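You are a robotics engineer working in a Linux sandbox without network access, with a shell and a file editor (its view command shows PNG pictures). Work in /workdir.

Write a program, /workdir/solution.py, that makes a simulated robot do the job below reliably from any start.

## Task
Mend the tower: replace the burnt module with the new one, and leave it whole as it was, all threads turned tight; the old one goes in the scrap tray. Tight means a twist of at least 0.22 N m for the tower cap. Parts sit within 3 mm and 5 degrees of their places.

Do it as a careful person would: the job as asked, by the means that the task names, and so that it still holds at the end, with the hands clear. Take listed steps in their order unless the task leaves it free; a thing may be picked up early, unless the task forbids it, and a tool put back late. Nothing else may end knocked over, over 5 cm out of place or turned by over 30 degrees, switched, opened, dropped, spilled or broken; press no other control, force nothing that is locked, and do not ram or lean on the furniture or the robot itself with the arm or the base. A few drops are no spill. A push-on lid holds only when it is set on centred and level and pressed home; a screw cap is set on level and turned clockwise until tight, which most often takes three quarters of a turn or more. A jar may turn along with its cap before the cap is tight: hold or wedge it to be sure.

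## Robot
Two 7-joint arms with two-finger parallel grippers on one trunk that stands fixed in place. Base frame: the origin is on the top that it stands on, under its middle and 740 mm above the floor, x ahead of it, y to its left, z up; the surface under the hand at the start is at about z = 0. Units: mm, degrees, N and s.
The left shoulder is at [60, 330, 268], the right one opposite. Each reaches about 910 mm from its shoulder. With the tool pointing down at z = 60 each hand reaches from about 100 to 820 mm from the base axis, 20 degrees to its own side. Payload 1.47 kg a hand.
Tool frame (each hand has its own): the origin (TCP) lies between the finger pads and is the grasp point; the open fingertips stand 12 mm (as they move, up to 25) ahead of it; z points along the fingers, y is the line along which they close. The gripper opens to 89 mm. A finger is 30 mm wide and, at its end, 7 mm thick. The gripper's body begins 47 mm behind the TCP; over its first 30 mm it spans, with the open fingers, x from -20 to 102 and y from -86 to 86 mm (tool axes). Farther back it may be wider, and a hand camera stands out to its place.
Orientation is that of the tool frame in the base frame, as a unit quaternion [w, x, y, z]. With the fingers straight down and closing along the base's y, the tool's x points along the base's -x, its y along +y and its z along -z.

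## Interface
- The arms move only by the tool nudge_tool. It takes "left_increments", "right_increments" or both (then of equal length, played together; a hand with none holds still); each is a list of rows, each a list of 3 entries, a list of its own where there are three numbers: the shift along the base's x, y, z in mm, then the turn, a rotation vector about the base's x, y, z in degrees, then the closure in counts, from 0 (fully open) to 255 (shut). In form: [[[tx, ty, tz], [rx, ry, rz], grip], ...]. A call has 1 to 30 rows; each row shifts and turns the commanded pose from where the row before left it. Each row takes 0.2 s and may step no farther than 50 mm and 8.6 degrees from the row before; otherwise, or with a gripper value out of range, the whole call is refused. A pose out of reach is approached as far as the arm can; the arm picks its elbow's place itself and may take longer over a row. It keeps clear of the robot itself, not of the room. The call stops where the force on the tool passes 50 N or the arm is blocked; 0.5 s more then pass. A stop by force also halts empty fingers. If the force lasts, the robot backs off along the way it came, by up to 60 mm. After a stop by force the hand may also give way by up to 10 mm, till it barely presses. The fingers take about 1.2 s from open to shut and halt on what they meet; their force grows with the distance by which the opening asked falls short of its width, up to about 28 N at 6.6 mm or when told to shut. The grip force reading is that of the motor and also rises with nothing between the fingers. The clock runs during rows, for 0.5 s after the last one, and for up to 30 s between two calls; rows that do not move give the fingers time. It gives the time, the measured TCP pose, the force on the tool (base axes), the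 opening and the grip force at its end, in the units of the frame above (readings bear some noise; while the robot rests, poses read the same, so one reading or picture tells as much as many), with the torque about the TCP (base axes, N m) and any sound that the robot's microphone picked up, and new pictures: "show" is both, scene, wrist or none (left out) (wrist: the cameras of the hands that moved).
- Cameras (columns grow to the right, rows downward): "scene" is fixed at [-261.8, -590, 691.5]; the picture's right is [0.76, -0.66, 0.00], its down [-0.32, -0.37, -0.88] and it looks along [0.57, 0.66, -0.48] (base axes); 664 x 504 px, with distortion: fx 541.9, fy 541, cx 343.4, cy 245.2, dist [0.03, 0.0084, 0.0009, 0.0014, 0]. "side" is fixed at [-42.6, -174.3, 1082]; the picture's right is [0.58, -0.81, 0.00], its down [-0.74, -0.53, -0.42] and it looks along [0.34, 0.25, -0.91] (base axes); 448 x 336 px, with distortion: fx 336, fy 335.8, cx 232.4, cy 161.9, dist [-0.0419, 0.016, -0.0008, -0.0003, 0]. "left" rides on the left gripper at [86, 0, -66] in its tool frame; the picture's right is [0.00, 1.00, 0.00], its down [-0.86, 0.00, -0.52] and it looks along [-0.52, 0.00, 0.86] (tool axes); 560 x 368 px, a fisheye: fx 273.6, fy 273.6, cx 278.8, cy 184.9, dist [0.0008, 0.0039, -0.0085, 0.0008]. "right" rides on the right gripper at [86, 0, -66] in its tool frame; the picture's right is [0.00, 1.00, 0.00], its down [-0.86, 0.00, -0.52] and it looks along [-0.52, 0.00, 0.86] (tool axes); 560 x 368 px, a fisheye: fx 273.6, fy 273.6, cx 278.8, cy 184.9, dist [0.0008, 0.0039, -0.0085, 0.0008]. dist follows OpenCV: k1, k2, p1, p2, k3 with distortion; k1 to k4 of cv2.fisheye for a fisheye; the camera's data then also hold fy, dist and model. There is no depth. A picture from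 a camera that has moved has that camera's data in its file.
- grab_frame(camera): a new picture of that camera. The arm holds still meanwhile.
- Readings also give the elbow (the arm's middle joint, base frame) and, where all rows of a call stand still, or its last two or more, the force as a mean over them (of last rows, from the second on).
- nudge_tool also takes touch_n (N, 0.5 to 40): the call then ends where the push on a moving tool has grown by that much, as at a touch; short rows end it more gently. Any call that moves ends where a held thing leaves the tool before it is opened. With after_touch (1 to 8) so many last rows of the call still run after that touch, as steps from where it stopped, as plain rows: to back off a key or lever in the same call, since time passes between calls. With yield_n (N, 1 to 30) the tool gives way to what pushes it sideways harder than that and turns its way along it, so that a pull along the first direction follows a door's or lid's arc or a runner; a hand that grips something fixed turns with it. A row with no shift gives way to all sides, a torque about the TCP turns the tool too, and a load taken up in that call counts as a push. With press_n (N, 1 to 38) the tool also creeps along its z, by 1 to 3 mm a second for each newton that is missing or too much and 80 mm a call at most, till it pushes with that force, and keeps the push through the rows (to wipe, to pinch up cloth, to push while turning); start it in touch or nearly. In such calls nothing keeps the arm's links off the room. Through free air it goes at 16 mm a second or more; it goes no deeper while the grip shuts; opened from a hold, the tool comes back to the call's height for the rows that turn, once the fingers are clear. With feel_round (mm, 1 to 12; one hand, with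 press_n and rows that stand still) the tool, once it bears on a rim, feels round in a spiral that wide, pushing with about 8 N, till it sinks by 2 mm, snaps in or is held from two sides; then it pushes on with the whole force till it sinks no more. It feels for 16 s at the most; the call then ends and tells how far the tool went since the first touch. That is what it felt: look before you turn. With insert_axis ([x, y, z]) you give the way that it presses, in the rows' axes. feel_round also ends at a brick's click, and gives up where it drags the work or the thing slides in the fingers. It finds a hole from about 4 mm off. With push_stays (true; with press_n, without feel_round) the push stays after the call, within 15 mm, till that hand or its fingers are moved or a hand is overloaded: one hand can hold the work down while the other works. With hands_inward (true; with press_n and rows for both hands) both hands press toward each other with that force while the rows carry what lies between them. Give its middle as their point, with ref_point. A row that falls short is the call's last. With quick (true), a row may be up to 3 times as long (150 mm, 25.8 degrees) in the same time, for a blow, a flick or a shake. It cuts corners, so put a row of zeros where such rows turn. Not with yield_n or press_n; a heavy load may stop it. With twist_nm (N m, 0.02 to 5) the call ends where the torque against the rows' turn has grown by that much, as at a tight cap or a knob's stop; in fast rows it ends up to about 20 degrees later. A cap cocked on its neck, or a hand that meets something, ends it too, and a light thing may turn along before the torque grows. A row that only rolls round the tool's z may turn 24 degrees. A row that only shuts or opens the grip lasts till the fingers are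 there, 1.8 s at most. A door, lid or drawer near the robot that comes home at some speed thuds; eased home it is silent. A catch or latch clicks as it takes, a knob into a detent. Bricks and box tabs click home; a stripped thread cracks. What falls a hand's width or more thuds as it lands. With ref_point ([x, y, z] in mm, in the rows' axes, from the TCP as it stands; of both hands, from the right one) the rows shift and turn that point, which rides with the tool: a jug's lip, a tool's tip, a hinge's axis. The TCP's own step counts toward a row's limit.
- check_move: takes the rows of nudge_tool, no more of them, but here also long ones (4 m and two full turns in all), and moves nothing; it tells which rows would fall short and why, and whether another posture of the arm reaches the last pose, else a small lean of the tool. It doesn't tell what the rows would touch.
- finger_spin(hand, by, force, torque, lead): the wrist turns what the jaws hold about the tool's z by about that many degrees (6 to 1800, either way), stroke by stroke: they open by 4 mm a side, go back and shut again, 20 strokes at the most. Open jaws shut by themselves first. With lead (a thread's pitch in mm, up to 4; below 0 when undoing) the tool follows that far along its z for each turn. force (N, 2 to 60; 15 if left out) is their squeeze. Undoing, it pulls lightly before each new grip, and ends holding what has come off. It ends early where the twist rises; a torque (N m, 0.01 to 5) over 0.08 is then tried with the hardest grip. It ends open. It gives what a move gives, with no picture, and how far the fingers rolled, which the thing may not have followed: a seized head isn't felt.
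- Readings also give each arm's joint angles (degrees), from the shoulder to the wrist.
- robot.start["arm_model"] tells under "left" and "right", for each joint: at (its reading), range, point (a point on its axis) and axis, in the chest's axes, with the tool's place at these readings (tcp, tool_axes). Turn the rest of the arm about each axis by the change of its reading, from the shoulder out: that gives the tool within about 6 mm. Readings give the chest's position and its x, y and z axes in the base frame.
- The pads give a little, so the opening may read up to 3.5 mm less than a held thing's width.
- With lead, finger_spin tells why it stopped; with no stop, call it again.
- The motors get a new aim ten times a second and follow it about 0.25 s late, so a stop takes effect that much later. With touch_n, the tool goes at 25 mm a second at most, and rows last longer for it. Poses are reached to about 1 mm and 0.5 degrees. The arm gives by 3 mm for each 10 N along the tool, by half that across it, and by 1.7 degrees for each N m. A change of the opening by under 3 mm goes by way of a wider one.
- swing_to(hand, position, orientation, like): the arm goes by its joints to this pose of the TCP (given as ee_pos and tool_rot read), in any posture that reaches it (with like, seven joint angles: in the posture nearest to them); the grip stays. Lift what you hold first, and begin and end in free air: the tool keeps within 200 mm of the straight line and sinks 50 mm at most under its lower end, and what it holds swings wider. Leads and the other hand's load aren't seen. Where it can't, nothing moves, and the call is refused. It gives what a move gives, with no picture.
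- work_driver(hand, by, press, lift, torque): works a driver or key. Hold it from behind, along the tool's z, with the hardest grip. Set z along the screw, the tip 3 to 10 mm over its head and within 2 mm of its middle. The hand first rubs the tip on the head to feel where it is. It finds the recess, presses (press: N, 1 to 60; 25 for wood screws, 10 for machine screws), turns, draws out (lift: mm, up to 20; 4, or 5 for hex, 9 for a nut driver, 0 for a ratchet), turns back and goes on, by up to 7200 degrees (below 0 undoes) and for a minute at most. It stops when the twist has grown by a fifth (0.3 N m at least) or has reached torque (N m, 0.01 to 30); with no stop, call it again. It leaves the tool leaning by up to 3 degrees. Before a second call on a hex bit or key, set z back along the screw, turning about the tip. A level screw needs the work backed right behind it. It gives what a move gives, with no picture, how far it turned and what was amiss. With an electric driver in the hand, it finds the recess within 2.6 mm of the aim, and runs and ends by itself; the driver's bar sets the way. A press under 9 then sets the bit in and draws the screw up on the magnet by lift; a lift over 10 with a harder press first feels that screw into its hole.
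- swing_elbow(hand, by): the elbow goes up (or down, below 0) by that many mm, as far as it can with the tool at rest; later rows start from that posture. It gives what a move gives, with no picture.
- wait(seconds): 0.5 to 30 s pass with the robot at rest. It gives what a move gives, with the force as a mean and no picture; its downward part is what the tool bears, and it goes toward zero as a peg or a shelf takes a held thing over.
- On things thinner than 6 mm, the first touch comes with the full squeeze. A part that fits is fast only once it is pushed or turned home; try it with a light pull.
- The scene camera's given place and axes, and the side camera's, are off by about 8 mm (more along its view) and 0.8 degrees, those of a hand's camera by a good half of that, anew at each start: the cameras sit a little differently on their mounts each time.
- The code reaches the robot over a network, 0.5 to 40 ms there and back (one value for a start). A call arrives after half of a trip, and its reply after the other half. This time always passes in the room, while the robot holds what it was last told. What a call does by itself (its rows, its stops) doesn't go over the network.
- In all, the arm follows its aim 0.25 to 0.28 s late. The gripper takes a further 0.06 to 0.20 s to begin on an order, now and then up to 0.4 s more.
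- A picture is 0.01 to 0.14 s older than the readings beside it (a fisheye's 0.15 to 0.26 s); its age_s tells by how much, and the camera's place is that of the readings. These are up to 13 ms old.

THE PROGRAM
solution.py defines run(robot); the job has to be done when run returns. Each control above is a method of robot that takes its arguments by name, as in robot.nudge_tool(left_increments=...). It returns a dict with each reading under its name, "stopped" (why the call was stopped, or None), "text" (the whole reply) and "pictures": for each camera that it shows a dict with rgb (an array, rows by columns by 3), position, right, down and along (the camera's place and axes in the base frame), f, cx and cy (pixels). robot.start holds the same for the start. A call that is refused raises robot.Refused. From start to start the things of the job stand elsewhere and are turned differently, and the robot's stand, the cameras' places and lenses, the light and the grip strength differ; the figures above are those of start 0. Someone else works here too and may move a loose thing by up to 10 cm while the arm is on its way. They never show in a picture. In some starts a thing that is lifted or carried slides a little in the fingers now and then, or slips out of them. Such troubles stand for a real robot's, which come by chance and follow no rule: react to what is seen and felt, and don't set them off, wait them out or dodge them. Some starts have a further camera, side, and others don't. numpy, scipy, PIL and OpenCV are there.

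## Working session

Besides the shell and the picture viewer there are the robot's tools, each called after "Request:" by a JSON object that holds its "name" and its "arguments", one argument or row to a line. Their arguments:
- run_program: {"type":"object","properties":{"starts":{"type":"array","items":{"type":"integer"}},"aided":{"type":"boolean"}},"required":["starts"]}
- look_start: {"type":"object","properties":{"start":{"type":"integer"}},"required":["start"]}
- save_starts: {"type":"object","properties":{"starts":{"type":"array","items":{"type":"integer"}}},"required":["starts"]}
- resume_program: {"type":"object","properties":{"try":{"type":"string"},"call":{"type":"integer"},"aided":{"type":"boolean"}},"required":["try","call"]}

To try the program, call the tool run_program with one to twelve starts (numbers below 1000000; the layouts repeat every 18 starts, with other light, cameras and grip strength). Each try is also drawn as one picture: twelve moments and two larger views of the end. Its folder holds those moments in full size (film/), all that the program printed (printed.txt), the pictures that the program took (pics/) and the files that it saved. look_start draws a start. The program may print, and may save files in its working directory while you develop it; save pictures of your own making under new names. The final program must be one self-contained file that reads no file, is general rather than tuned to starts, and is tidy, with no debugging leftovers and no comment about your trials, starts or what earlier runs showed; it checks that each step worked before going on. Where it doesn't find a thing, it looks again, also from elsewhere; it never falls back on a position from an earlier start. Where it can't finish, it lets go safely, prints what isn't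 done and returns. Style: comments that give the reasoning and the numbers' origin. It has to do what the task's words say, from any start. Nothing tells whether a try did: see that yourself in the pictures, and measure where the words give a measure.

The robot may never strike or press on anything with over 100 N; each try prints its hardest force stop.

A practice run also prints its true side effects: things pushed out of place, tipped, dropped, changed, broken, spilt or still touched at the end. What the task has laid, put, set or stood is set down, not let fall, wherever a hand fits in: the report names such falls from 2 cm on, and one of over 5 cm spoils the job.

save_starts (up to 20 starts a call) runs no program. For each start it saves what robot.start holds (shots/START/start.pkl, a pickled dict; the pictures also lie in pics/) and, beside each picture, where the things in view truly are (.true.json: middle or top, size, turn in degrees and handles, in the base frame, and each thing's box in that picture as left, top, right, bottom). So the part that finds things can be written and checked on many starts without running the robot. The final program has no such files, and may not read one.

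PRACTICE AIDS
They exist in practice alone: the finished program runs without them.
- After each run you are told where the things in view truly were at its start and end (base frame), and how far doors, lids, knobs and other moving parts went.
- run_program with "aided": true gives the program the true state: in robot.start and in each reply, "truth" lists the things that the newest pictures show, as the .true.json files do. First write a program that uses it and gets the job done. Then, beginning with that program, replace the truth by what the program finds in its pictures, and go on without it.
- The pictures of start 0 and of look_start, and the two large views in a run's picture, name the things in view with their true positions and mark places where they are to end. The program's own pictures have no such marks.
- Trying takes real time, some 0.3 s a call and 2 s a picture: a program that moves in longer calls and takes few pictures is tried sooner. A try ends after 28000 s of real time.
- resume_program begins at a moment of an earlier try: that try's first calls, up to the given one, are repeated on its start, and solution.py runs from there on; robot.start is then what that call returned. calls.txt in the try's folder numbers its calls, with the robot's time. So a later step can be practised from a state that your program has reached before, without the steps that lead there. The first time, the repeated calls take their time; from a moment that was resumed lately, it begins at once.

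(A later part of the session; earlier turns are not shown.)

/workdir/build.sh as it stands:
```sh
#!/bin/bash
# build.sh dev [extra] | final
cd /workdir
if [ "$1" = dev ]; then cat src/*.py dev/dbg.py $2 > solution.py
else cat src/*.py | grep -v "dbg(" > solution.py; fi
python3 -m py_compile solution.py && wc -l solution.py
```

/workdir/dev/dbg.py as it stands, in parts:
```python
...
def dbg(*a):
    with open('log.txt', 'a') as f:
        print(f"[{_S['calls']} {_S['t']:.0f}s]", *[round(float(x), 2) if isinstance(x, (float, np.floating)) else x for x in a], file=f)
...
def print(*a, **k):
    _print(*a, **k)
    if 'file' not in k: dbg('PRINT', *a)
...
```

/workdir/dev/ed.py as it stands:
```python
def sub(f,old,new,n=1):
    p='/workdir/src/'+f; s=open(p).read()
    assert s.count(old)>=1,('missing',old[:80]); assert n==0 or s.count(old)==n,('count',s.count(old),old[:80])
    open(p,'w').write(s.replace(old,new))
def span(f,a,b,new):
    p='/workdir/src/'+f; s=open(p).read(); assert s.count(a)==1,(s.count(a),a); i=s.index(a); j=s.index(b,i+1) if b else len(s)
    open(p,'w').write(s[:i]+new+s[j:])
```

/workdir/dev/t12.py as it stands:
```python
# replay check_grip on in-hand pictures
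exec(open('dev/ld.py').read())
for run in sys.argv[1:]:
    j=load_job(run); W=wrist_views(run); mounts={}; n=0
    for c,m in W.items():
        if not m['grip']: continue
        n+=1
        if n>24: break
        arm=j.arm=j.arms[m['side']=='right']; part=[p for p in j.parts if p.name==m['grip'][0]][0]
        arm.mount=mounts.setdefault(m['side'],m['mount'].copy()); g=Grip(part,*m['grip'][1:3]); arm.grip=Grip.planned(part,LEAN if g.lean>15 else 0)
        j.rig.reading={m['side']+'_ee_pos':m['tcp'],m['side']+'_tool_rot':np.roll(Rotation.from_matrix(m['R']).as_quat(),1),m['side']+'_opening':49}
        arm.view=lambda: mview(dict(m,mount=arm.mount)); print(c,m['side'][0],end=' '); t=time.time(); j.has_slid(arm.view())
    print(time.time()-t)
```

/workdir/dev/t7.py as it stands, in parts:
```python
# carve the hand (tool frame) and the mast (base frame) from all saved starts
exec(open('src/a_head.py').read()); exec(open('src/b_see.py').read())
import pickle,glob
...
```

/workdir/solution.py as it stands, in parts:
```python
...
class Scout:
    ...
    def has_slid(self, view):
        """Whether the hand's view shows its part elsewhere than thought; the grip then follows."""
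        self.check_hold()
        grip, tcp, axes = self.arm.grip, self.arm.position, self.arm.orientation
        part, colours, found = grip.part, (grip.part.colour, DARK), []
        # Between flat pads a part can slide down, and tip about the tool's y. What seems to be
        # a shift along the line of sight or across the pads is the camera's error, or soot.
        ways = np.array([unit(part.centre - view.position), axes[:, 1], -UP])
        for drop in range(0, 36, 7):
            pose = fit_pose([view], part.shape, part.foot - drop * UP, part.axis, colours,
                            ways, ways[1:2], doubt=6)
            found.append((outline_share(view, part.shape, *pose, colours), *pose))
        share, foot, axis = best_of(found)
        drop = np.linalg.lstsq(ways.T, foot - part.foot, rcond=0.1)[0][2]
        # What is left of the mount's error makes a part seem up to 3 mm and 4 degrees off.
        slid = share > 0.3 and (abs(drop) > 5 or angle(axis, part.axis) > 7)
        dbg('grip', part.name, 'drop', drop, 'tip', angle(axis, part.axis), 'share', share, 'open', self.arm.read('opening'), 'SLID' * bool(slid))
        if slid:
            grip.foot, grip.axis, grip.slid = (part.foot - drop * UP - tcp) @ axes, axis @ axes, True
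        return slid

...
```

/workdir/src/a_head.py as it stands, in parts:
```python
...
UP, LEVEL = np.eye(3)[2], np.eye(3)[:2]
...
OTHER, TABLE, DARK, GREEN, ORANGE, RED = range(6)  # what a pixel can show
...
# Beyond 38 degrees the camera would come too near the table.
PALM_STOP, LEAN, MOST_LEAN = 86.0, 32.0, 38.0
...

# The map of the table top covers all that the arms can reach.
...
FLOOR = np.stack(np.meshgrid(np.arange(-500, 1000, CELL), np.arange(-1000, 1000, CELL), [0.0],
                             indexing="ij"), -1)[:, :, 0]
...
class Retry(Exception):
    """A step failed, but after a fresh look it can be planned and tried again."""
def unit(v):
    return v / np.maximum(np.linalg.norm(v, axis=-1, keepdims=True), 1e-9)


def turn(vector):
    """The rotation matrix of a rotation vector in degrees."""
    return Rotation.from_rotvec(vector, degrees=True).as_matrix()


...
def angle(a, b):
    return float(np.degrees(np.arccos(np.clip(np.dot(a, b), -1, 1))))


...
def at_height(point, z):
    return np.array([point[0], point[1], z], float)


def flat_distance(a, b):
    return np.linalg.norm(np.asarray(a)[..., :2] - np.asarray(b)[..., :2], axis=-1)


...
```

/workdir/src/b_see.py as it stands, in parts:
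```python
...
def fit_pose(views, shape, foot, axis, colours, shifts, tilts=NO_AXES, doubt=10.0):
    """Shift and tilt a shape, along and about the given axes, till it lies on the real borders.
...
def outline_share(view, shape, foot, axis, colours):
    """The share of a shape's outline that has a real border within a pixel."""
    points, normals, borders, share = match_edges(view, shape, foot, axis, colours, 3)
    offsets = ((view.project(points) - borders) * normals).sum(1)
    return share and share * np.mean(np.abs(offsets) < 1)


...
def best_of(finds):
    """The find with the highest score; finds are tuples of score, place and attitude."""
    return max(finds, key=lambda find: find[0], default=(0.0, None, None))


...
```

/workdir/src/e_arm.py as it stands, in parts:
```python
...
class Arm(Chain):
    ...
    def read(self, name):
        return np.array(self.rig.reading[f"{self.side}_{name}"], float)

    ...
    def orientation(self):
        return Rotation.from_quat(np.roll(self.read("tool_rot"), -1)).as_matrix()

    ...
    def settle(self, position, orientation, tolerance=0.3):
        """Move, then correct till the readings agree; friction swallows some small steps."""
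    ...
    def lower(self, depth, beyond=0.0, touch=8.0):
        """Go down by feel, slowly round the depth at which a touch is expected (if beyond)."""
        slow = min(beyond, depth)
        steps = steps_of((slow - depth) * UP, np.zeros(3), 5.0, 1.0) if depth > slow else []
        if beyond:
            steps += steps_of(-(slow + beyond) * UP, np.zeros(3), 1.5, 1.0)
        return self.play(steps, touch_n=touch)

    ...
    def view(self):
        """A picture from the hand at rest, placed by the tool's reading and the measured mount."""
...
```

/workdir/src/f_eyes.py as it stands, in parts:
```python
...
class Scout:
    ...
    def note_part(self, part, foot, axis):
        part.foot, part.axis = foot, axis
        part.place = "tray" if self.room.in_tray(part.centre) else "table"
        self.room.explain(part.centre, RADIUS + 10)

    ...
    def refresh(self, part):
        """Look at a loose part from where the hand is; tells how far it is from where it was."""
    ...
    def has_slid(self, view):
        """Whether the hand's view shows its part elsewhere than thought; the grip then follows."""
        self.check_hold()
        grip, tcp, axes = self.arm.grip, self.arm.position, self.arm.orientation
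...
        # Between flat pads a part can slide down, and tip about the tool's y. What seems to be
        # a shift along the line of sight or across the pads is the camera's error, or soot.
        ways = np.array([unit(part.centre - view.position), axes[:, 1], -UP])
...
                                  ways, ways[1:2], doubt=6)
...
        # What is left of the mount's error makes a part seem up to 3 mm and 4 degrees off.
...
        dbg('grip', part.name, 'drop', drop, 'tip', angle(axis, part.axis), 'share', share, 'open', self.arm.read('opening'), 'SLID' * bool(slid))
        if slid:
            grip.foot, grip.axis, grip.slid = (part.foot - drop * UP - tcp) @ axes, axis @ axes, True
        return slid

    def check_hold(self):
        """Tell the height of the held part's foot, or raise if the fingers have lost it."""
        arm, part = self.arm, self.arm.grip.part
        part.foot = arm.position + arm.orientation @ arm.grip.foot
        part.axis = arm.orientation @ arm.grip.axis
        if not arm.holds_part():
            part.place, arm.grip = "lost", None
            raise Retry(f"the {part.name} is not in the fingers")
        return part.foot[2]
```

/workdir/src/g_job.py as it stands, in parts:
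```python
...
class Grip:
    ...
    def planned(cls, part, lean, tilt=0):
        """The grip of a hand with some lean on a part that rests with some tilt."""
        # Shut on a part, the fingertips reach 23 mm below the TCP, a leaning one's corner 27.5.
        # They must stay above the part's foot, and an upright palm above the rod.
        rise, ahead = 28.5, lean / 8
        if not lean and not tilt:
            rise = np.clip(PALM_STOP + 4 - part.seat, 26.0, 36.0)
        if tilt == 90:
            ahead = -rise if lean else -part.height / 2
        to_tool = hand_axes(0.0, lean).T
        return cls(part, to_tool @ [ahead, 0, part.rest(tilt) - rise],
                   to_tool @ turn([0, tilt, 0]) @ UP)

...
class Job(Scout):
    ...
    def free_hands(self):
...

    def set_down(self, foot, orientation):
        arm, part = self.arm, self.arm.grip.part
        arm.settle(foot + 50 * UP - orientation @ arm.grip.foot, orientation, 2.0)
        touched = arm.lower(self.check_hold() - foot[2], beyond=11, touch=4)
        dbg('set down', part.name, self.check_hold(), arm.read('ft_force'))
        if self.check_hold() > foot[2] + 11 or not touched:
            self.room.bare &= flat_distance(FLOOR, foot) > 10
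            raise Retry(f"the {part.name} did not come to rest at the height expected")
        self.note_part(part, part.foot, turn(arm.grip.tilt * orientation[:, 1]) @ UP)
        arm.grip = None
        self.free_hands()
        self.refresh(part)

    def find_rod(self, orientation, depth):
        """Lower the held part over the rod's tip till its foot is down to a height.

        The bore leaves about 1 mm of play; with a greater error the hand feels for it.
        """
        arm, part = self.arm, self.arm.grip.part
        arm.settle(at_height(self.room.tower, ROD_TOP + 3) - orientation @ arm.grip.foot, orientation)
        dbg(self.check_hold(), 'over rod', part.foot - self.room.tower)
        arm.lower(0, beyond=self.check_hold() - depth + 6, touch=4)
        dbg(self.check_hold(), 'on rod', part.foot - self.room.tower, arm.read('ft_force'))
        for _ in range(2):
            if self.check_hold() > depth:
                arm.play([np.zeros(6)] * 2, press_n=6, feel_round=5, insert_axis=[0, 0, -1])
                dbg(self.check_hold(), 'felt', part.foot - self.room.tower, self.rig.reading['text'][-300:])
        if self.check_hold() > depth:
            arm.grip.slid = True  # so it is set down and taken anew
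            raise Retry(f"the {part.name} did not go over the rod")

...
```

```bash
cd /workdir && cat > /tmp/e1.py <<'EOF'
exec(open('/workdir/dev/ed.py').read())
span('f_eyes.py','        part, colours, found = grip.part, (grip.part.colour, DARK), []','    def check_hold','''        part, colours = grip.part, (grip.part.colour, DARK)
        # Another pose has to fit clearly better than the known one.
        found = [(outline_share(view, part.shape, part.foot, part.axis, colours) + 0.1, 0, part.axis)]
        # Between flat pads a part can slide down, and tip about the tool's y. What seems to be
        # a shift along the line of sight or across the pads is the camera's error, or soot.
        ways = np.array([unit(part.centre - view.position), axes[:, 1], -UP])
        for guess in np.arange(0, part.height, 7):
            foot, axis = fit_pose([view], part.shape, part.foot - guess * UP, part.axis, colours,
                                  ways, ways[1:2], doubt=6)
            *errors, drop = np.linalg.lstsq(ways.T, foot - part.foot, rcond=0.1)[0]
            reached = np.linalg.norm(part.centre - drop * UP - tcp) < FINGERTIP + part.height / 2 + 5
            if reached and np.all(np.abs(errors) < [12, 4]):  # else it fits a thing on the table
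                found.append((outline_share(view, part.shape, foot, axis, colours), drop, axis))
        share, drop, axis = best_of(found)
        # What is left of the mount's error makes a part seem up to 3 mm and 4 degrees off.
        slid = share > 0.3 and (abs(drop) > 6 or angle(axis, part.axis) > 7)
        dbg('grip', part.name, 'drop', drop, 'tip', angle(axis, part.axis), 'share', share, 'open', self.arm.read('opening'), 'SLID' * bool(slid))
        if slid:
            grip.foot, grip.axis, grip.slid = (part.foot - drop * UP - tcp) @ axes, axis @ axes, True
        return slid

''')
sub('a_head.py','''PALM_STOP, LEAN, MOST_LEAN = 86.0, 32.0, 38.0
''','''PALM_STOP, LEAN, MOST_LEAN = 86.0, 32.0, 38.0
FINGERTIP = 23.0  # how far ahead of the TCP the fingers end when they are shut on a part
''')
EOF
grep -c FINGERTIP src/a_head.py; python3 /tmp/e1.py; grep -n "FINGERTIP" src/*.py; for r in 019_start11 019_start10 013_start7 014_start7 015_start7 016_start7; do echo $r; python3 dev/t12.py runs/$r 2>&1 | grep -E "SLID|Error"; done
```

```text
0
src/a_head.py:37:FINGERTIP = 23.0  # how far ahead of the TCP the fingers end when they are shut on a part
src/f_eyes.py:249:            reached = np.linalg.norm(part.centre - drop * UP - tcp) < FINGERTIP + part.height / 2 + 5
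019_start11
019_start10
196 l grip burnt module drop 6.13 tip 5.45 share 0.39 open 49.0 SLID
013_start7
130 r grip cap drop 1.18 tip 23.11 share 0.45 open 49.0 SLID
014_start7
NameError: name 't' is not defined
015_start7
016_start7
IndexError: list index out of range
```

```bash
cd /workdir && sed -i 's/if n>24: break/if n>60: break/' dev/t12.py && (for r in 012_start13 012_start3 012_start7 012_start8 013_start13 014_start13 015_start13 017_start13 017_start3 018_start13 018_start3 019_start16; do (python3 dev/t12.py runs/$r 2>&1 | grep -E "SLID|Error" | sed "s/^/$r /" ) & done; wait); nproc
```

```text
012_start8 NameError: name 't' is not defined
014_start13 NameError: name 't' is not defined
012_start13 NameError: name 't' is not defined
013_start13 NameError: name 't' is not defined
012_start7 147 r grip cap drop 0.68 tip 15.38 share 0.55 open 49.0 SLID
012_start3 77 r grip cap drop 0.62 tip 17.93 share 0.46 open 49.0 SLID
015_start13 434 r grip orange module drop 25.98 tip 1.12 share 0.75 open 49.0 SLID
015_start13 442 r grip orange module drop 26.24 tip 0.6 share 0.71 open 49.0 SLID
015_start13 464 r grip orange module drop 25.54 tip 0.75 share 0.69 open 49.0 SLID
015_start13 469 r grip orange module drop 25.37 tip 1.32 share 0.75 open 49.0 SLID
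015_start13 474 r grip orange module drop 25.35 tip 1.09 share 0.77 open 49.0 SLID
015_start13 478 r grip orange module drop 25.52 tip 0.53 share 0.81 open 49.0 SLID
015_start13 483 r grip orange module drop 25.51 tip 0.38 share 0.83 open 49.0 SLID
015_start13 487 r grip orange module drop 25.49 tip 0.35 share 0.78 open 49.0 SLID
015_start13 492 r grip orange module drop 25.41 tip 0.37 share 0.73 open 49.0 SLID
015_start13 499 r grip orange module drop 25.42 tip 0.6 share 0.65 open 49.0 SLID
015_start13 504 r grip orange module drop 25.39 tip 0.58 share 0.64 open 49.0 SLID
015_start13 510 r grip orange module drop 25.3 tip 0.73 share 0.65 open 49.0 SLID
015_start13 515 r grip orange module drop 25.38 tip 0.74 share 0.67 open 49.0 SLID
015_start13 520 r grip orange module drop 25.32 tip 0.8 share 0.65 open 49.0 SLID
015_start13 525 r grip orange module drop 25.3 tip 0.67 share 0.66 open 49.0 SLID
015_start13 529 r grip orange module drop 25.33 tip 0.61 share 0.78 open 49.0 SLID
015_start13 534 r grip orange module drop 25.32 tip 0.09 share 0.73 open 49.0 SLID
015_start13 540 r grip orange module drop 25.4 tip 0.24 share 0.6 open 49.0 SLID
015_start13 545 r grip orange module drop 25.17 tip 0.97 share 0.6 open 49.0 SLID
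015_start13 549 r grip orange module drop 25.34 tip 0.43 share 0.71 open 49.0 SLID
015_start13 554 r grip orange module drop 25.32 tip 0.21 share 0.75 open 49.0 SLID
015_start13 559 r grip orange module drop 25.23 tip 0.51 share 0.68 open 49.0 SLID
015_start13 564 r grip orange module drop 24.77 tip 1.78 share 0.64 open 49.0 SLID
015_start13 568 r grip orange module drop 25.37 tip 0.42 share 0.67 open 49.0 SLID
015_start13 573 r grip orange module drop 25.28 tip 0.83 share 0.65 open 49.0 SLID
015_start13 577 r grip orange module drop 25.29 tip 0.51 share 0.72 open 49.0 SLID
015_start13 582 r grip orange module drop 25.28 tip 0.5 share 0.71 open 49.0 SLID
015_start13 588 r grip orange module drop 27.76 tip 2.15 share 0.83 open 49.0 SLID
015_start13 593 r grip orange module drop 27.36 tip 0.31 share 0.81 open 49.0 SLID
015_start13 601 r grip orange module drop 27.46 tip 0.52 share 0.72 open 49.0 SLID
015_start13 606 r grip orange module drop 27.37 tip 0.95 share 0.71 open 49.0 SLID
015_start13 608 r grip orange module drop 27.36 tip 0.93 share 0.73 open 49.0 SLID
015_start13 610 r grip orange module drop 27.36 tip 0.92 share 0.72 open 49.0 SLID
015_start13 615 r grip orange module drop 27.32 tip 0.73 share 0.65 open 49.0 SLID
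015_start13 620 r grip orange module drop 27.34 tip 0.69 share 0.64 open 49.0 SLID
015_start13 624 r grip orange module drop 29.45 tip 3.0 share 0.73 open 49.0 SLID
015_start13 629 r grip orange module drop 28.91 tip 1.49 share 0.79 open 49.0 SLID
015_start13 633 r grip orange module drop 29.22 tip 1.01 share 0.81 open 49.0 SLID
2
```

```bash
cd /workdir && cat > /tmp/e2.py <<'EOF'
exec(open('/workdir/dev/ed.py').read())
span('g_job.py','    def set_down(self, foot, orientation):','    def find_rod','''    def set_down(self, foot, orientation):
        """Lower the held part till it is felt to rest, let go, and see that it stands."""
        arm, grip, part = self.arm, self.arm.grip, self.arm.grip.part
        arm.settle(foot + 50 * UP - orientation @ grip.foot, orientation, 2.0)
        touched = (arm.lower(self.check_hold() - foot[2], beyond=11, touch=4)
                   or arm.lower(0, beyond=part.height, touch=4))
        early = self.check_hold() - foot[2]
        dbg('set down', part.name, early, arm.read('ft_force'))
        if early > 11 or not touched:
            # Something lies there, or the part hangs lower than thought: allow for both.
            self.room.bare &= flat_distance(FLOOR, foot) > 10
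            grip.foot, grip.slid = grip.foot - max(early, 0) * UP @ orientation, True
            raise Retry(f"the {part.name} did not come to rest at the height expected")
        self.note_part(part, at_height(part.foot, foot[2]), turn(grip.tilt * orientation[:, 1]) @ UP)
        arm.grip = None
        self.free_hands()
        self.refresh(part)

''')
sub('g_job.py','''        # Shut on a part, the fingertips reach 23 mm below the TCP, a leaning one's corner 27.5.
        # They must stay above the part's foot, and an upright palm above the rod.
''','''        # The fingertips must stay above the part's foot (a leaning one's corner is 27.5 mm below
        # the TCP), and an upright palm above the rod.
''')
sub('g_job.py','np.clip(PALM_STOP + 4 - part.seat, 26.0, 36.0)','np.clip(PALM_STOP + 4 - part.seat, FINGERTIP + 3, 36.0)')
EOF
python3 /tmp/e2.py && ./build.sh dev && cat dev/dbg.py dev/ev.sh dev/lg.sh; df -h /workdir | tail -1
```

```text
1934 solution.py


# ---- development only
import pickle as _pk, time as _time, traceback as _tb
np.set_printoptions(suppress=True, precision=2, linewidth=200)
_S = {'t': 0, 'n': 0, 'calls': 0, 'truth': None}
def dbg(*a):
    with open('log.txt', 'a') as f:
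        print(f"[{_S['calls']} {_S['t']:.0f}s]", *[round(float(x), 2) if isinstance(x, (float, np.floating)) else x for x in a], file=f)
class _Spy:
    def __init__(s, r): s._r = r; s.start = r.start; s.Refused = r.Refused
    def __getattr__(s, name):
        def f(**kw):
            _S['calls'] += 1
            try: r = getattr(s._r, name)(**kw)
            except s.Refused as x:
                dbg('REFUSED', name, *([kw['hand'], np.round(kw['position']), np.round(kw['like'])] if name == 'swing_to' else [str(kw)[:200], x])); _S['refused'] = kw; _S['calls'] -= 1; raise
            _S['t'] = r.get('time_s', _S['t'])
            if r.get('truth'): _S['truth'] = r['truth']
            st = r.get('stopped')
            if st and 'as was asked' not in st and 'amount asked' not in st: dbg('STOP', name, st)
            if 'short' in r['text'] or 'out of reach' in r['text']: dbg('SHORT', name, [l for l in r['text'].split('\n') if 'short' in l or 'out of reach' in l])
            for l in r['text'].split('\n'):
                if 'sound' in l or 'heard' in l or 'thud' in l: dbg('SOUND', l)
            if name == 'swing_to':
                e = np.abs(np.array(r[kw['hand'] + '_joint angles']) - kw['like']).max()
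                dbg('  swing', kw['hand'], np.round(kw['position']), np.round(kw['like']), 'off %.0f' % e if e > 4 else '')
            return r
        return f
_view = Arm.view
def _v(self):
    v = _view(self)
    _pk.dump(dict(call=_S['calls'], side=self.side, given=v.given, mount=self.mount, tcp=self.position, R=self.orientation, truth=_S['truth'],
                  grip=self.grip and (self.grip.part.name, self.grip.foot, self.grip.axis, None)), open('views.pkl', 'ab'))
    return v
Arm.view = _v
_print = print
def print(*a, **k):
    _print(*a, **k)
    if 'file' not in k: dbg('PRINT', *a)
_run = run
_init = Job.__init__
def _i(self, r): _init(self, r); _S['job'] = self
Job.__init__ = _i
def run(robot):
    t0 = _time.time(); c0 = _time.process_time()
    try: _run(_Spy(robot))
    finally:
        r = _S['job'].room
        _pk.dump(dict(bare=r.bare, explained=r.explained, unseen=np.packbits(r.unseen), inside=r.inside, tower=r.tower, tray=r.tray, tray_yaw=r.tray_yaw), open('room.pkl', 'wb'))
        _print('sim %.0f s, %d calls, real %.0f s, cpu %.0f s' % (_S['t'], _S['calls'], _time.time() - t0, _time.process_time() - c0))
import os as _os, json as _js, copy as _cp
_persist = Job.persist
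def _state(j):
    r = j.room
    return dict(parts=[dict(p.__dict__) for p in j.parts], tight=j.tight, arm=j.arms.index(j.arm), looks=j.looks,
                arms=[dict(mount=a.mount, closure=a.closure, clear_height=a.clear_height) for a in j.arms],
                room={k: getattr(r, k) for k in ('tower', 'tray', 'tray_yaw', 'inside', 'bare', 'explained', 'unseen')})
def _p(self, step, *a):
    if _S.get('depth'): return _persist(self, step, *a)
    _S['step'] = _S.get('step', -1) + 1
    if _S['step'] < _S.get('from', 0): return
    _pk.dump(dict(_state(self), step=_S['step'], start=_S['start']), open(f"state_{_S['step']}_{_S['calls']}.pkl", 'wb'))
    _S['depth'] = 1
    try: return _persist(self, step, *a)
    finally: _S['depth'] = 0
Job.persist = _p
def _i(self, r):
    res = globals().get('RESUME')
    if res:
        st = _pk.load(open(res, 'rb')); now = r.start; r.start = st['start']
    _S['start'] = r.start
    _init(self, r); _S['job'] = self
    if res:
        self.rig.call('wait', seconds=0.5); _S['from'] = st['step']; _S['calls'] += int(res.split('_')[-1][:-4])
        for p, d in zip(self.parts, st['parts']): p.__dict__.update(d)
        for p, d in zip(self.arms, st['arms']): p.__dict__.update(d)
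        self.room.__dict__.update(st['room']); self.tight, self.arm, self.looks = st['tight'], self.arms[st['arm']], st['looks']
Job.__init__ = _i
_hold = Job.check_hold
def _h(self):
    z = _hold(self); p = self.arm.grip.part
    for t in _S['truth'] or []:
        if p.name in t['name'] and _S.get('lt') != _S['calls']:
            _S['lt'] = _S['calls']; ax = self.arm.orientation @ self.arm.grip.axis
            e = np.array(t['centre']) - p.foot - ax * (p.height / 2 + .3)
            if np.abs(e).max() > 1.2 or abs(t.get('tilt', 0) - angle(ax, UP)) > 2: dbg('   TRUTH-model', e, 'tilt', t.get('tilt'), angle(ax, UP))
    return z
Job.check_hold = _h
_note = Job.note_part
def _n(self, p, foot, axis):
    _note(self, p, foot, axis)
    for t in _S['truth'] or []:
        if p.name in t['name']: dbg('   TRUTH-seen', p.name, np.array(t['centre']) - p.centre, 'tilt', t.get('tilt'), p.tilt)
Job.note_part = _n
def _ri(self, msg):
    Exception.__init__(self, msg); dbg('RETRY', msg); j = _S.get('job')
    if j and 'was refused' not in msg and _S.setdefault('dumps', 0) < 12:
        _S['dumps'] += 1; st = _state(j); g = j.arm.grip; l = j.pilot.latest
        _pk.dump(dict(st, start=_S['start'], reading={k: v for k, v in j.rig.reading.items() if k != 'pictures'}, route=_S.get('route'), refused=_S.get('refused'),
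                      grip=g and (j.parts.index(g.part), g.foot, g.axis), latest=l and (j.arms.index(l.arm), l.positions, l.orientations, l.postures, l.cost)), open(f"retry_{_S['calls']}.pkl", 'wb'))
Retry.__init__ = _ri
_route = Pilot.route
def _r(self, arm, goal, obstacles=NO_BALLS):
    _S['route'] = self.arms.index(arm), goal, obstacles
    return _route(self, arm, goal, obstacles)
Pilot.route = _r
#!/bin/bash
# events of runs: prefix
for d in /workdir/runs/$1_start*; do echo "== $d  follows $(grep -c follow $d/log.txt) strays>20 $(grep follow $d/log.txt | awk '$NF>20' | wc -l) max $(grep follow $d/log.txt | awk '{print $NF}' | sort -n | tail -1) refused $(grep -c REFUSED $d/log.txt) short $(grep -c SHORT $d/log.txt)"
grep -h "STOP\|SLID\|twists\|SOUND\|felt\|RETRY" $d/log.txt | grep -v "was refused\|it sank and" | sed 's/  */ /g; s/\(felt [^]]*]\).*/\1/; s/; the commanded.*//' | cut -c1-${W:-130}; done
#!/bin/bash
# short log: run [pattern to drop]
grep -v "swing\|follow\|undo\|PRINT Trying\|${2:-zzzz}" /workdir/runs/$1/log.txt | sed 's/np.float64//g; s/array//g; s/  */ /g' | cut -c1-${W:-150}
/dev/vda        252G  3.8G   78G   5% /
```

```bash
cd /workdir && cat src/*.py | grep -v "dbg(" > /tmp/fin.py; awk 'length>100{print FILENAME":"FNR": "length}' /tmp/fin.py | wc -l; grep -n '.\{101,\}' src/*.py | grep -v "dbg("; python3 -m pyflakes /tmp/fin.py 2>&1 | head; python3 - <<'EOF'
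import ast,re,collections
s=open('/tmp/fin.py').read(); t=ast.parse(s)
names=collections.Counter()
for n in ast.walk(t):
    if isinstance(n,ast.Name) and isinstance(n.ctx,ast.Load): names[n.id]+=1
    if isinstance(n,ast.Attribute) and isinstance(n.ctx,ast.Load): names[n.attr]+=1
for n in ast.walk(t):
    if isinstance(n,(ast.FunctionDef,ast.ClassDef)) and not names[n.name]: print('unused def',n.name)
    if isinstance(n,ast.Attribute) and isinstance(n.ctx,ast.Store) and not names[n.attr]: print('unused attr',n.attr)
    if isinstance(n,ast.FunctionDef):
        st={m.id for m in ast.walk(n) if isinstance(m,ast.Name) and isinstance(m.ctx,ast.Store)}|{a.arg for a in n.args.args}
        ld={m.id for m in ast.walk(n) if isinstance(m,ast.Name) and isinstance(m.ctx,ast.Load)}
        u=st-ld-{'_','self','cls'}
        if u: print('unused local',n.name,u)
for n in t.body:
    if isinstance(n,ast.Assign):
        for m in ast.walk(n):
            if isinstance(m,ast.Name) and isinstance(m.ctx,ast.Store) and not names[m.id]: print('unused const',m.id)
EOF
```

```text
16
src/b_see.py:297:    expected, seen = cast(shape, foot, axis, view.position, points - view.position), view.labels_at(points)
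src/c_body.py:79:        """Go toward poses with the least joint motion, as the robot does; also tells who arrived."""
src/c_body.py:82:            error = np.hstack([(position - tcp) / LEVER, np.radians(turn_between(tool, orientation))])
src/e_arm.py:69:        rotation = np.zeros(3) if orientation is None else turn_between(self.orientation, orientation)
src/e_arm.py:212:        return np.vstack([balls_of(MAST), other.link_balls[other.link_of == 0], [*other.shoulder, 54]])
src/e_arm.py:222:        bulk = balls[:, np.r_[arm.link_of > 2, arm.hand_balls[:, 2] < -30, np.zeros(len(load), bool)]]
src/e_arm.py:261:            cost += 1.5 * (station.arm is arm) * (self.travel(history[:, 0], station.postures[0]) < 20)
src/e_arm.py:263:        return Station(arm, positions[run[best]], orientations[run[best]], history[best], cost[best])
src/e_arm.py:411:        if len(station.positions) > 1 and not arm.can_follow(station.positions, station.orientations):
src/f_eyes.py:241:        found = [(outline_share(view, part.shape, part.foot, part.axis, colours) + 0.1, 0, part.axis)]
src/f_eyes.py:249:            reached = np.linalg.norm(part.centre - drop * UP - tcp) < FINGERTIP + part.height / 2 + 5
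src/f_eyes.py:257:            grip.foot, grip.axis, grip.slid = (part.foot - drop * UP - tcp) @ axes, axis @ axes, True
src/g_job.py:104:        costs += sum(np.maximum(radius - flat_distance(cells, point), 0) / 60 for point, radius in shy)
src/g_job.py:165:        """Run a step; after a setback free the hands and try afresh, another way if there is one."""
src/g_job.py:305:        self.note_part(part, at_height(part.foot, foot[2]), turn(grip.tilt * orientation[:, 1]) @ UP)
src/g_job.py:316:        arm.settle(at_height(self.room.tower, ROD_TOP + 3) - orientation @ arm.grip.foot, orientation)
python3.13: No module named pyflakes
```

Request:
{"name": "run_program", "arguments": {
  "starts": [209,201,211,214,205,200]
}}

```text
start 209: the program ran to its end; ended at 967 s after 614 calls; force stops 0; side effects: none; picture: runs/020_start209/film.png
truly, at the start (base frame, mm): new module middle [215.0, 120.0, 19.0], turned 175.0 degrees; orange module middle [260.0, 300.0, 72.0], turned -90.0 degrees; red module middle [260.0, 300.0, 104.0], turned -90.0 degrees; tower cap middle [260.0, 300.0, 128.0], turned -90.0 degrees; burnt module middle [260.0, 300.0, 41.0], turned -90.0 degrees; scrap top [250.0, 590.0, 4.0], turned -90.0 degrees; tower leaflet middle [513.0, 343.0, 133.0], turned -100.0 degrees; scrap tray middle [250.0, 590.0, 15.0], turned -90.0 degrees
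truly, at the end (base frame, mm): new module middle [260.0, 300.0, 41.0], turned 165.0 degrees; orange module middle [260.0, 300.0, 73.0], turned -109.0 degrees; red module middle [253.0, 122.0, 25.0], turned -5.0 degrees; tower cap middle [350.0, 50.0, 11.0], turned 104.0 degrees; burnt module middle [250.0, 590.0, 23.0], turned -168.0 degrees; scrap top [250.0, 590.0, 4.0], turned -90.0 degrees; tower leaflet middle [513.0, 343.0, 133.0], turned -100.0 degrees; notebook middle [420.0, -250.0, 7.0], turned -96.0 degrees
Trying again: the arm was stopped on its way.
Trying again: the red module is not where it was.
Trying again: the red module is not where it was.
Trying again: the red module is not where it was.
Trying again: the red module is not where it was.
Trying again: the red module is not where it was.
Trying again: the red module is not where it was.
Trying again: the red module is not where it was.
Trying again: the red module is not where it was.
Trying again: the red module is not where it was.
Trying again: the red module is not where it was.
Trying again: the red module is not where it was.
Trying again: the red module is not where it was.
Trying again: the red module is not where it was.
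Trying again: the red module is not where it was.
Stopped: fifteen attempts at one step failed. Not done: put the red module back; screw the cap on tight; look the finished work over.
sim 967 s, 614 calls, real 739 s, cpu 102 s

start 201: the program ran to its end; ended at 602 s after 387 calls; force stops 0; side effects: none; picture: runs/020_start201/film.png
truly, at the start (base frame, mm): new module middle [240.0, -63.0, 19.0], turned 133.0 degrees; orange module middle [260.0, 200.0, 72.0], turned -90.0 degrees; red module middle [260.0, 200.0, 104.0], turned -90.0 degrees; tower cap middle [260.0, 200.0, 128.0], turned -90.0 degrees; burnt module middle [260.0, 200.0, 41.0], turned -90.0 degrees; scrap top [250.0, 490.0, 4.0], turned -90.0 degrees; scrap tray middle [250.0, 490.0, 15.0], turned -90.0 degrees; tower leaflet middle [572.0, 321.0, 133.0], turned -104.0 degrees; hard hat middle [480.0, 720.0, 70.0], turned -70.0 degrees
truly, at the end (base frame, mm): new module middle [260.0, 200.0, 41.0], turned 87.0 degrees; orange module middle [259.0, 200.0, 72.0], turned -100.0 degrees; red module middle [259.0, 200.0, 104.0], turned 150.0 degrees; tower cap middle [260.0, 200.0, 128.0], turned -99.0 degrees; burnt module middle [250.0, 484.0, 23.0], turned -49.0 degrees; scrap top [250.0, 490.0, 4.0], turned -90.0 degrees; scrap tray middle [250.0, 490.0, 15.0], turned -90.0 degrees; tower leaflet middle [572.0, 321.0, 133.0], turned -104.0 degrees
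The tower is mended.
sim 602 s, 387 calls, real 526 s, cpu 32 s

start 211: the program ran to its end; ended at 1131 s after 734 calls; force stops 0; side effects: none; picture: runs/020_start211/film.png
truly, at the start (base frame, mm): new module middle [15.0, 105.0, 19.0], turned -20.0 degrees; orange module middle [40.0, -200.0, 72.0], turned 90.0 degrees; red module middle [40.0, -200.0, 104.0], turned 90.0 degrees; tower cap middle [40.0, -200.0, 128.0], turned 90.0 degrees; burnt module middle [40.0, -200.0, 41.0], turned 90.0 degrees; scrap top [50.0, -490.0, 4.0], turned 90.0 degrees
truly, at the end (base frame, mm): new module middle [40.0, -199.0, 41.0], turned -10.0 degrees; orange module middle [40.0, -199.0, 72.0], turned 120.0 degrees; red module middle [40.0, -200.0, 104.0], turned 31.0 degrees; tower cap middle [40.0, -200.0, 128.0], turned 17.0 degrees; burnt module middle [49.0, -491.0, 23.0], turned 0.0 degrees; scrap top [50.0, -490.0, 4.0], turned 90.0 degrees; tower leaflet middle [-177.0, -246.0, 133.0], turned 86.0 degrees; scrap tray middle [50.0, -490.0, 15.0], turned 90.0 degrees
Trying again: the left arm would fall short from this posture.
Trying again: there is no level way to that place.
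Trying again: there is no level way to that place.
Trying again: the left arm would fall short from this posture.
Trying again: the cap did not go over the rod.
The tower is mended.
sim 1131 s, 728 calls, real 960 s, cpu 98 s

start 214: the program ran to its end; ended at 695 s after 442 calls; force stops 0; side effects: none; picture: runs/020_start214/film.png
truly, at the start (base frame, mm): new module middle [182.0, 16.0, 19.0], turned 148.0 degrees; orange module middle [260.0, 200.0, 72.0], turned -90.0 degrees; red module middle [260.0, 200.0, 104.0], turned -90.0 degrees; tower cap middle [260.0, 200.0, 128.0], turned -90.0 degrees; burnt module middle [260.0, 200.0, 41.0], turned -90.0 degrees; scrap top [250.0, 490.0, 4.0], turned -90.0 degrees; tower leaflet middle [539.0, 114.0, 133.0], turned -107.0 degrees; scrap tray middle [250.0, 490.0, 15.0], turned -90.0 degrees
truly, at the end (base frame, mm): new module middle [260.0, 200.0, 41.0], turned 138.0 degrees; orange module middle [260.0, 201.0, 72.0], turned 20.0 degrees; red module middle [260.0, 201.0, 104.0], turned -172.0 degrees; tower cap middle [260.0, 200.0, 128.0], turned 57.0 degrees; burnt module middle [250.0, 485.0, 23.0], turned -10.0 degrees; scrap top [250.0, 490.0, 4.0], turned -90.0 degrees; tower leaflet middle [539.0, 114.0, 133.0], turned -107.0 degrees; scrap tray middle [250.0, 490.0, 15.0], turned -90.0 degrees
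Trying again: the red module has moved.
The tower is mended.
sim 695 s, 442 calls, real 568 s, cpu 54 s

start 205: the program ran to its end; ended at 736 s after 432 calls; force stops 0; side effects: none; picture: runs/020_start205/film.png
truly, at the start (base frame, mm): new module middle [270.0, 212.0, 19.0], turned 62.0 degrees; orange module middle [260.0, 300.0, 72.0], turned -90.0 degrees; red module middle [260.0, 300.0, 104.0], turned -90.0 degrees; tower cap middle [260.0, 300.0, 128.0], turned -90.0 degrees; burnt module middle [260.0, 300.0, 41.0], turned -90.0 degrees; scrap top [250.0, 590.0, 4.0], turned -90.0 degrees; tower leaflet middle [452.0, 365.0, 133.0], turned -87.0 degrees; scrap tray middle [250.0, 590.0, 15.0], turned -90.0 degrees
truly, at the end (base frame, mm): new module middle [261.0, 300.0, 41.0], turned 111.0 degrees; orange module middle [260.0, 301.0, 72.0], turned 0.0 degrees; red module middle [260.0, 301.0, 104.0], turned 150.0 degrees; tower cap middle [260.0, 300.0, 128.0], turned -32.0 degrees; burnt module middle [255.0, 595.0, 23.0], turned 140.0 degrees; scrap top [250.0, 590.0, 4.0], turned -90.0 degrees; tower leaflet middle [452.0, 365.0, 133.0], turned -87.0 degrees
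Trying again: there is no level way to that place.
Trying again: there is no level way to that place.
The tower is mended.
sim 736 s, 432 calls, real 619 s, cpu 57 s

start 200: the program ran to its end; ended at 562 s after 341 calls; force stops 0; side effects: none; picture: runs/020_start200/film.png
truly, at the start (base frame, mm): new module middle [293.0, -9.0, 19.0], turned 12.0 degrees; orange module middle [400.0, 40.0, 72.0], turned 180.0 degrees; red module middle [400.0, 40.0, 104.0], turned -180.0 degrees; tower cap middle [400.0, 40.0, 128.0], turned -180.0 degrees; burnt module middle [400.0, 40.0, 41.0], turned 180.0 degrees; scrap top [690.0, 50.0, 4.0], turned 180.0 degrees; tower leaflet middle [478.0, -272.0, 133.0], turned -161.0 degrees
truly, at the end (base frame, mm): new module middle [399.0, 40.0, 41.0], turned 12.0 degrees; orange module middle [400.0, 41.0, 72.0], turned 178.0 degrees; red module middle [400.0, 41.0, 104.0], turned 161.0 degrees; tower cap middle [400.0, 40.0, 128.0], turned 61.0 degrees; burnt module middle [685.0, 51.0, 23.0], turned -104.0 degrees; scrap top [690.0, 50.0, 4.0], turned -180.0 degrees; tower leaflet middle [478.0, -272.0, 133.0], turned -161.0 degrees; scrap tray middle [690.0, 50.0, 15.0], turned -180.0 degrees
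The tower is mended.
sim 562 s, 341 calls, real 501 s, cpu 28 s
```

```bash
cd /workdir; dev/ev.sh 020 | grep -v "not where it was" ; dev/lg.sh 020_start209 | sed -n '/put the red module back/,$p' | head -50
```

```text
== /workdir/runs/020_start200  follows 36 strays>20 6 max 51.25 refused 0 short 0
[224 383s] 53.6 felt [-0.77 0.62 53.6 ]
[329 543s] twists [0.2 0.21 0.35 0.45 0.57]
== /workdir/runs/020_start201  follows 47 strays>20 19 max 57.03 refused 0 short 0
[267 422s] grip red module drop 17.85 tip 0.44 share 0.61 open 49.7 SLID
[373 585s] twists [0.27 0.18 0.09 0.51 0.45]
== /workdir/runs/020_start205  follows 50 strays>20 15 max 112.99 refused 0 short 0
[214 375s] RETRY there is no level way to that place
[216 378s] RETRY there is no level way to that place
[296 511s] 54.0 felt [ 1.82 -0.77 54. ]
[378 645s] 122.2 felt [ -0.53 -0.04 122.2 ]
[415 716s] twists [0.32 0.33 0.53 0.68]
== /workdir/runs/020_start209  follows 38 strays>20 9 max 47.63 refused 0 short 0
[296 496s] SOUND heard: thud
[297 497s] STOP swing_to stopped (left hand): the held thing left the tool
[297 497s] RETRY the arm was stopped on its way
[297 497s] RETRY the red module is not in the fingers
== /workdir/runs/020_start211  follows 66 strays>20 31 max 80.24 refused 6 short 7
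[81 147s] RETRY the left arm would fall short from this posture
[81 147s] RETRY the right arm found no clear route
[81 147s] RETRY the right arm found no clear route
[81 147s] RETRY the right arm cannot get out of the way
[274 429s] RETRY the right arm found no clear route
[322 517s] RETRY there is no level way to that place
[324 520s] RETRY there is no level way to that place
[412 668s] 54.31 felt [-0.04 0.63 54.31]
[477 760s] RETRY the left arm would fall short from this posture
[507 811s] 127.0 felt [ -3.46 1.66 127. ]
[508 828s] 125.8 felt [ -3.02 1.01 125.8 ]
[508 828s] RETRY the cap did not go over the rod
[692 1080s] twists [0.19 0.3 0.25 0.38 0.59 0.57]
[703 1099s] RETRY the robot refused the way
[711 1112s] RETRY the robot refused the way
== /workdir/runs/020_start214  follows 46 strays>20 23 max 74.93 refused 0 short 0
[48 82s] RETRY the left arm found no clear route
[309 497s] RETRY the red module has moved
[428 677s] twists [0.2 0.27 0.24 0.2 0.42 0.51]
[275 466s] == put the red module back
[275 466s] way red module left 0.0 2.27 6.0
[281 472s] refresh red module 0.9 [450.63 -0.12 0. ] [0. 0. 1.] [450.01 -0.3 0. ]
[285 477s] refresh red module 0.92 [450.95 0.04 0. ] [0. 0. 1.] [450.63 -0.12 0. ]
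[290 483s] grip red module drop 0.12 tip 1.35 share 0.62 open 49.8 
[290 483s] level route 51 57.09 [[-107.0, -52.0, -85.0, -93.0], [-10.0, 114.0, 65.0, -95.0]] True
[290 483s] level route 51 70.15 [[-54.0, -111.0, 32.0, 164.0], [-58.0, 74.0, 39.0, -136.0]] True
[296 496s] SOUND heard: thud
[297 497s] RETRY the arm was stopped on its way
[297 497s] RETRY the red module is not in the fingers
[302 502s] search red module [288.99 195.6 20. ] 0.84 [([251.55, 104.23, 25. ]), ([0.08, 1. , 0. ])]
[309 512s] found again red module 0.68 [([251.21, 103.98, 25. ]), ([0.08, 1. , 0. ])]
[309 512s] way red module left 90.0 2.62 None
[309 512s] way red module right 90.0 2.28 None
[313 518s] refresh red module 0.7 [250.87 103.31 25. ] [0.08 1. 0. ] [251.21 103.98 25. ]
[317 523s] refresh red module 0.31 [251.18 103.92 25. ] [0.07 1. 0. ] [250.87 103.31 25. ]
[317 523s] RETRY the red module is not where it was
[321 530s] search red module [250.87 103.31 20. ] 0.87 [([251.92, 102.75, 25. ]), ([-0.02, 1. , 0. ])]
[329 539s] found again red module 0.81 [([250.59, 103.67, 25. ]), ([0.1, 1. , 0. ])]
[329 539s] way red module left 90.0 2.86 None
[329 539s] way red module right 90.0 2.28 None
[333 544s] refresh red module 0.7 [250.91 103.06 25. ] [0.08 1. 0. ] [250.59 103.67 25. ]
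[337 549s] refresh red module 0.3 [251.34 103.47 25. ] [0.07 1. 0. ] [250.91 103.06 25. ]
[337 549s] RETRY the red module is not where it was
[341 555s] search red module [250.91 103.06 20. ] 0.69 [([269.26, 129.11, 25. ]), ([-0.98, -0.19, 0. ])]
[347 569s] found again red module 0.91 [([251.33, 103.8 , 25. ]), ([0.08, 1. , 0. ])]
[347 569s] way red module left 90.0 2.78 None
[347 569s] way red module right 90.0 2.28 None
[351 576s] refresh red module 0.7 [251.06 102.9 25. ] [0.08 1. 0. ] [251.33 103.8 25. ]
[355 581s] refresh red module 0.31 [251.04 103.73 25. ] [0.07 1. 0. ] [251.06 102.9 25. ]
[355 581s] RETRY the red module is not where it was
[359 586s] search red module [251.06 102.9 20. ] 0.82 [([254.14, 142.1 , 25. ]), ([-0.07, -1. , 0. ])]
[365 593s] found again red module 0.72 [([250.8 , 103.54, 25. ]), ([0.09, 1. , 0. ])]
[365 593s] way red module left 90.0 2.7 None
[365 593s] way red module right 90.0 2.28 None
[369 597s] refresh red module 0.68 [251.07 102.86 25. ] [0.08 1. 0. ] [250.8 103.54 25. ]
[373 602s] refresh red module 0.31 [251.3 103.55 25. ] [0.07 1. 0. ] [251.07 102.86 25. ]
[373 602s] RETRY the red module is not where it was
[377 607s] search red module [251.07 102.86 20. ] 0.88 [([255.94, 139.72, 25. ]), ([-0.15, -0.99, 0. ])]
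[383 621s] found again red module 0.8 [([251.6 , 103.57, 25. ]), ([0.07, 1. , 0. ])]
[383 621s] way red module left 90.0 2.69 None
[383 621s] way red module right 90.0 2.28 None
[387 624s] refresh red module 0.68 [251.02 103.12 25. ] [0.08 1. 0. ] [251.6 103.57 25. ]
[391 630s] refresh red module 0.31 [251.27 103.58 25. ] [0.07 1. 0. ] [251.02 103.12 25. ]
[391 630s] RETRY the red module is not where it was
[395 635s] search red module [251.02 103.12 20. ] 0.86 [([250.74, 104.12, 25. ]), ([0.09, 1. , 0. ])]
[401 644s] found again red module 0.7 [([250.91, 103.91, 25. ]), ([0.09, 1. , 0. ])]
[401 644s] way red module left 90.0 2.71 None
[401 644s] way red module right 90.0 2.28 None
[406 651s] refresh red module 0.7 [251.16 102.86 25. ] [0.08 1. 0. ] [250.91 103.91 25. ]
```

```bash
cd /workdir && cat dev/pv.py; python3 dev/pv.py 020_start209:313 020_start209:317 020_start209:341 020_start209:359 || python3 dev/pv.py runs/020_start209:313 runs/020_start209:317 runs/020_start209:341 runs/020_start209:359
```

```text
# pictures and labels: run:call ...
exec(open('dev/ld.py').read())
ims=[]
for a in sys.argv[1:]:
    run,c=a.split(':'); m=wrist_views('runs/'+run)[int(c)]; v=mview(m)
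    ims.append(np.vstack([np.uint8(v.rgb[:,:,::-1]),PAL[v.labels]])[:,60:500])
cv2.imwrite('v/m.png',np.hstack(ims))
```

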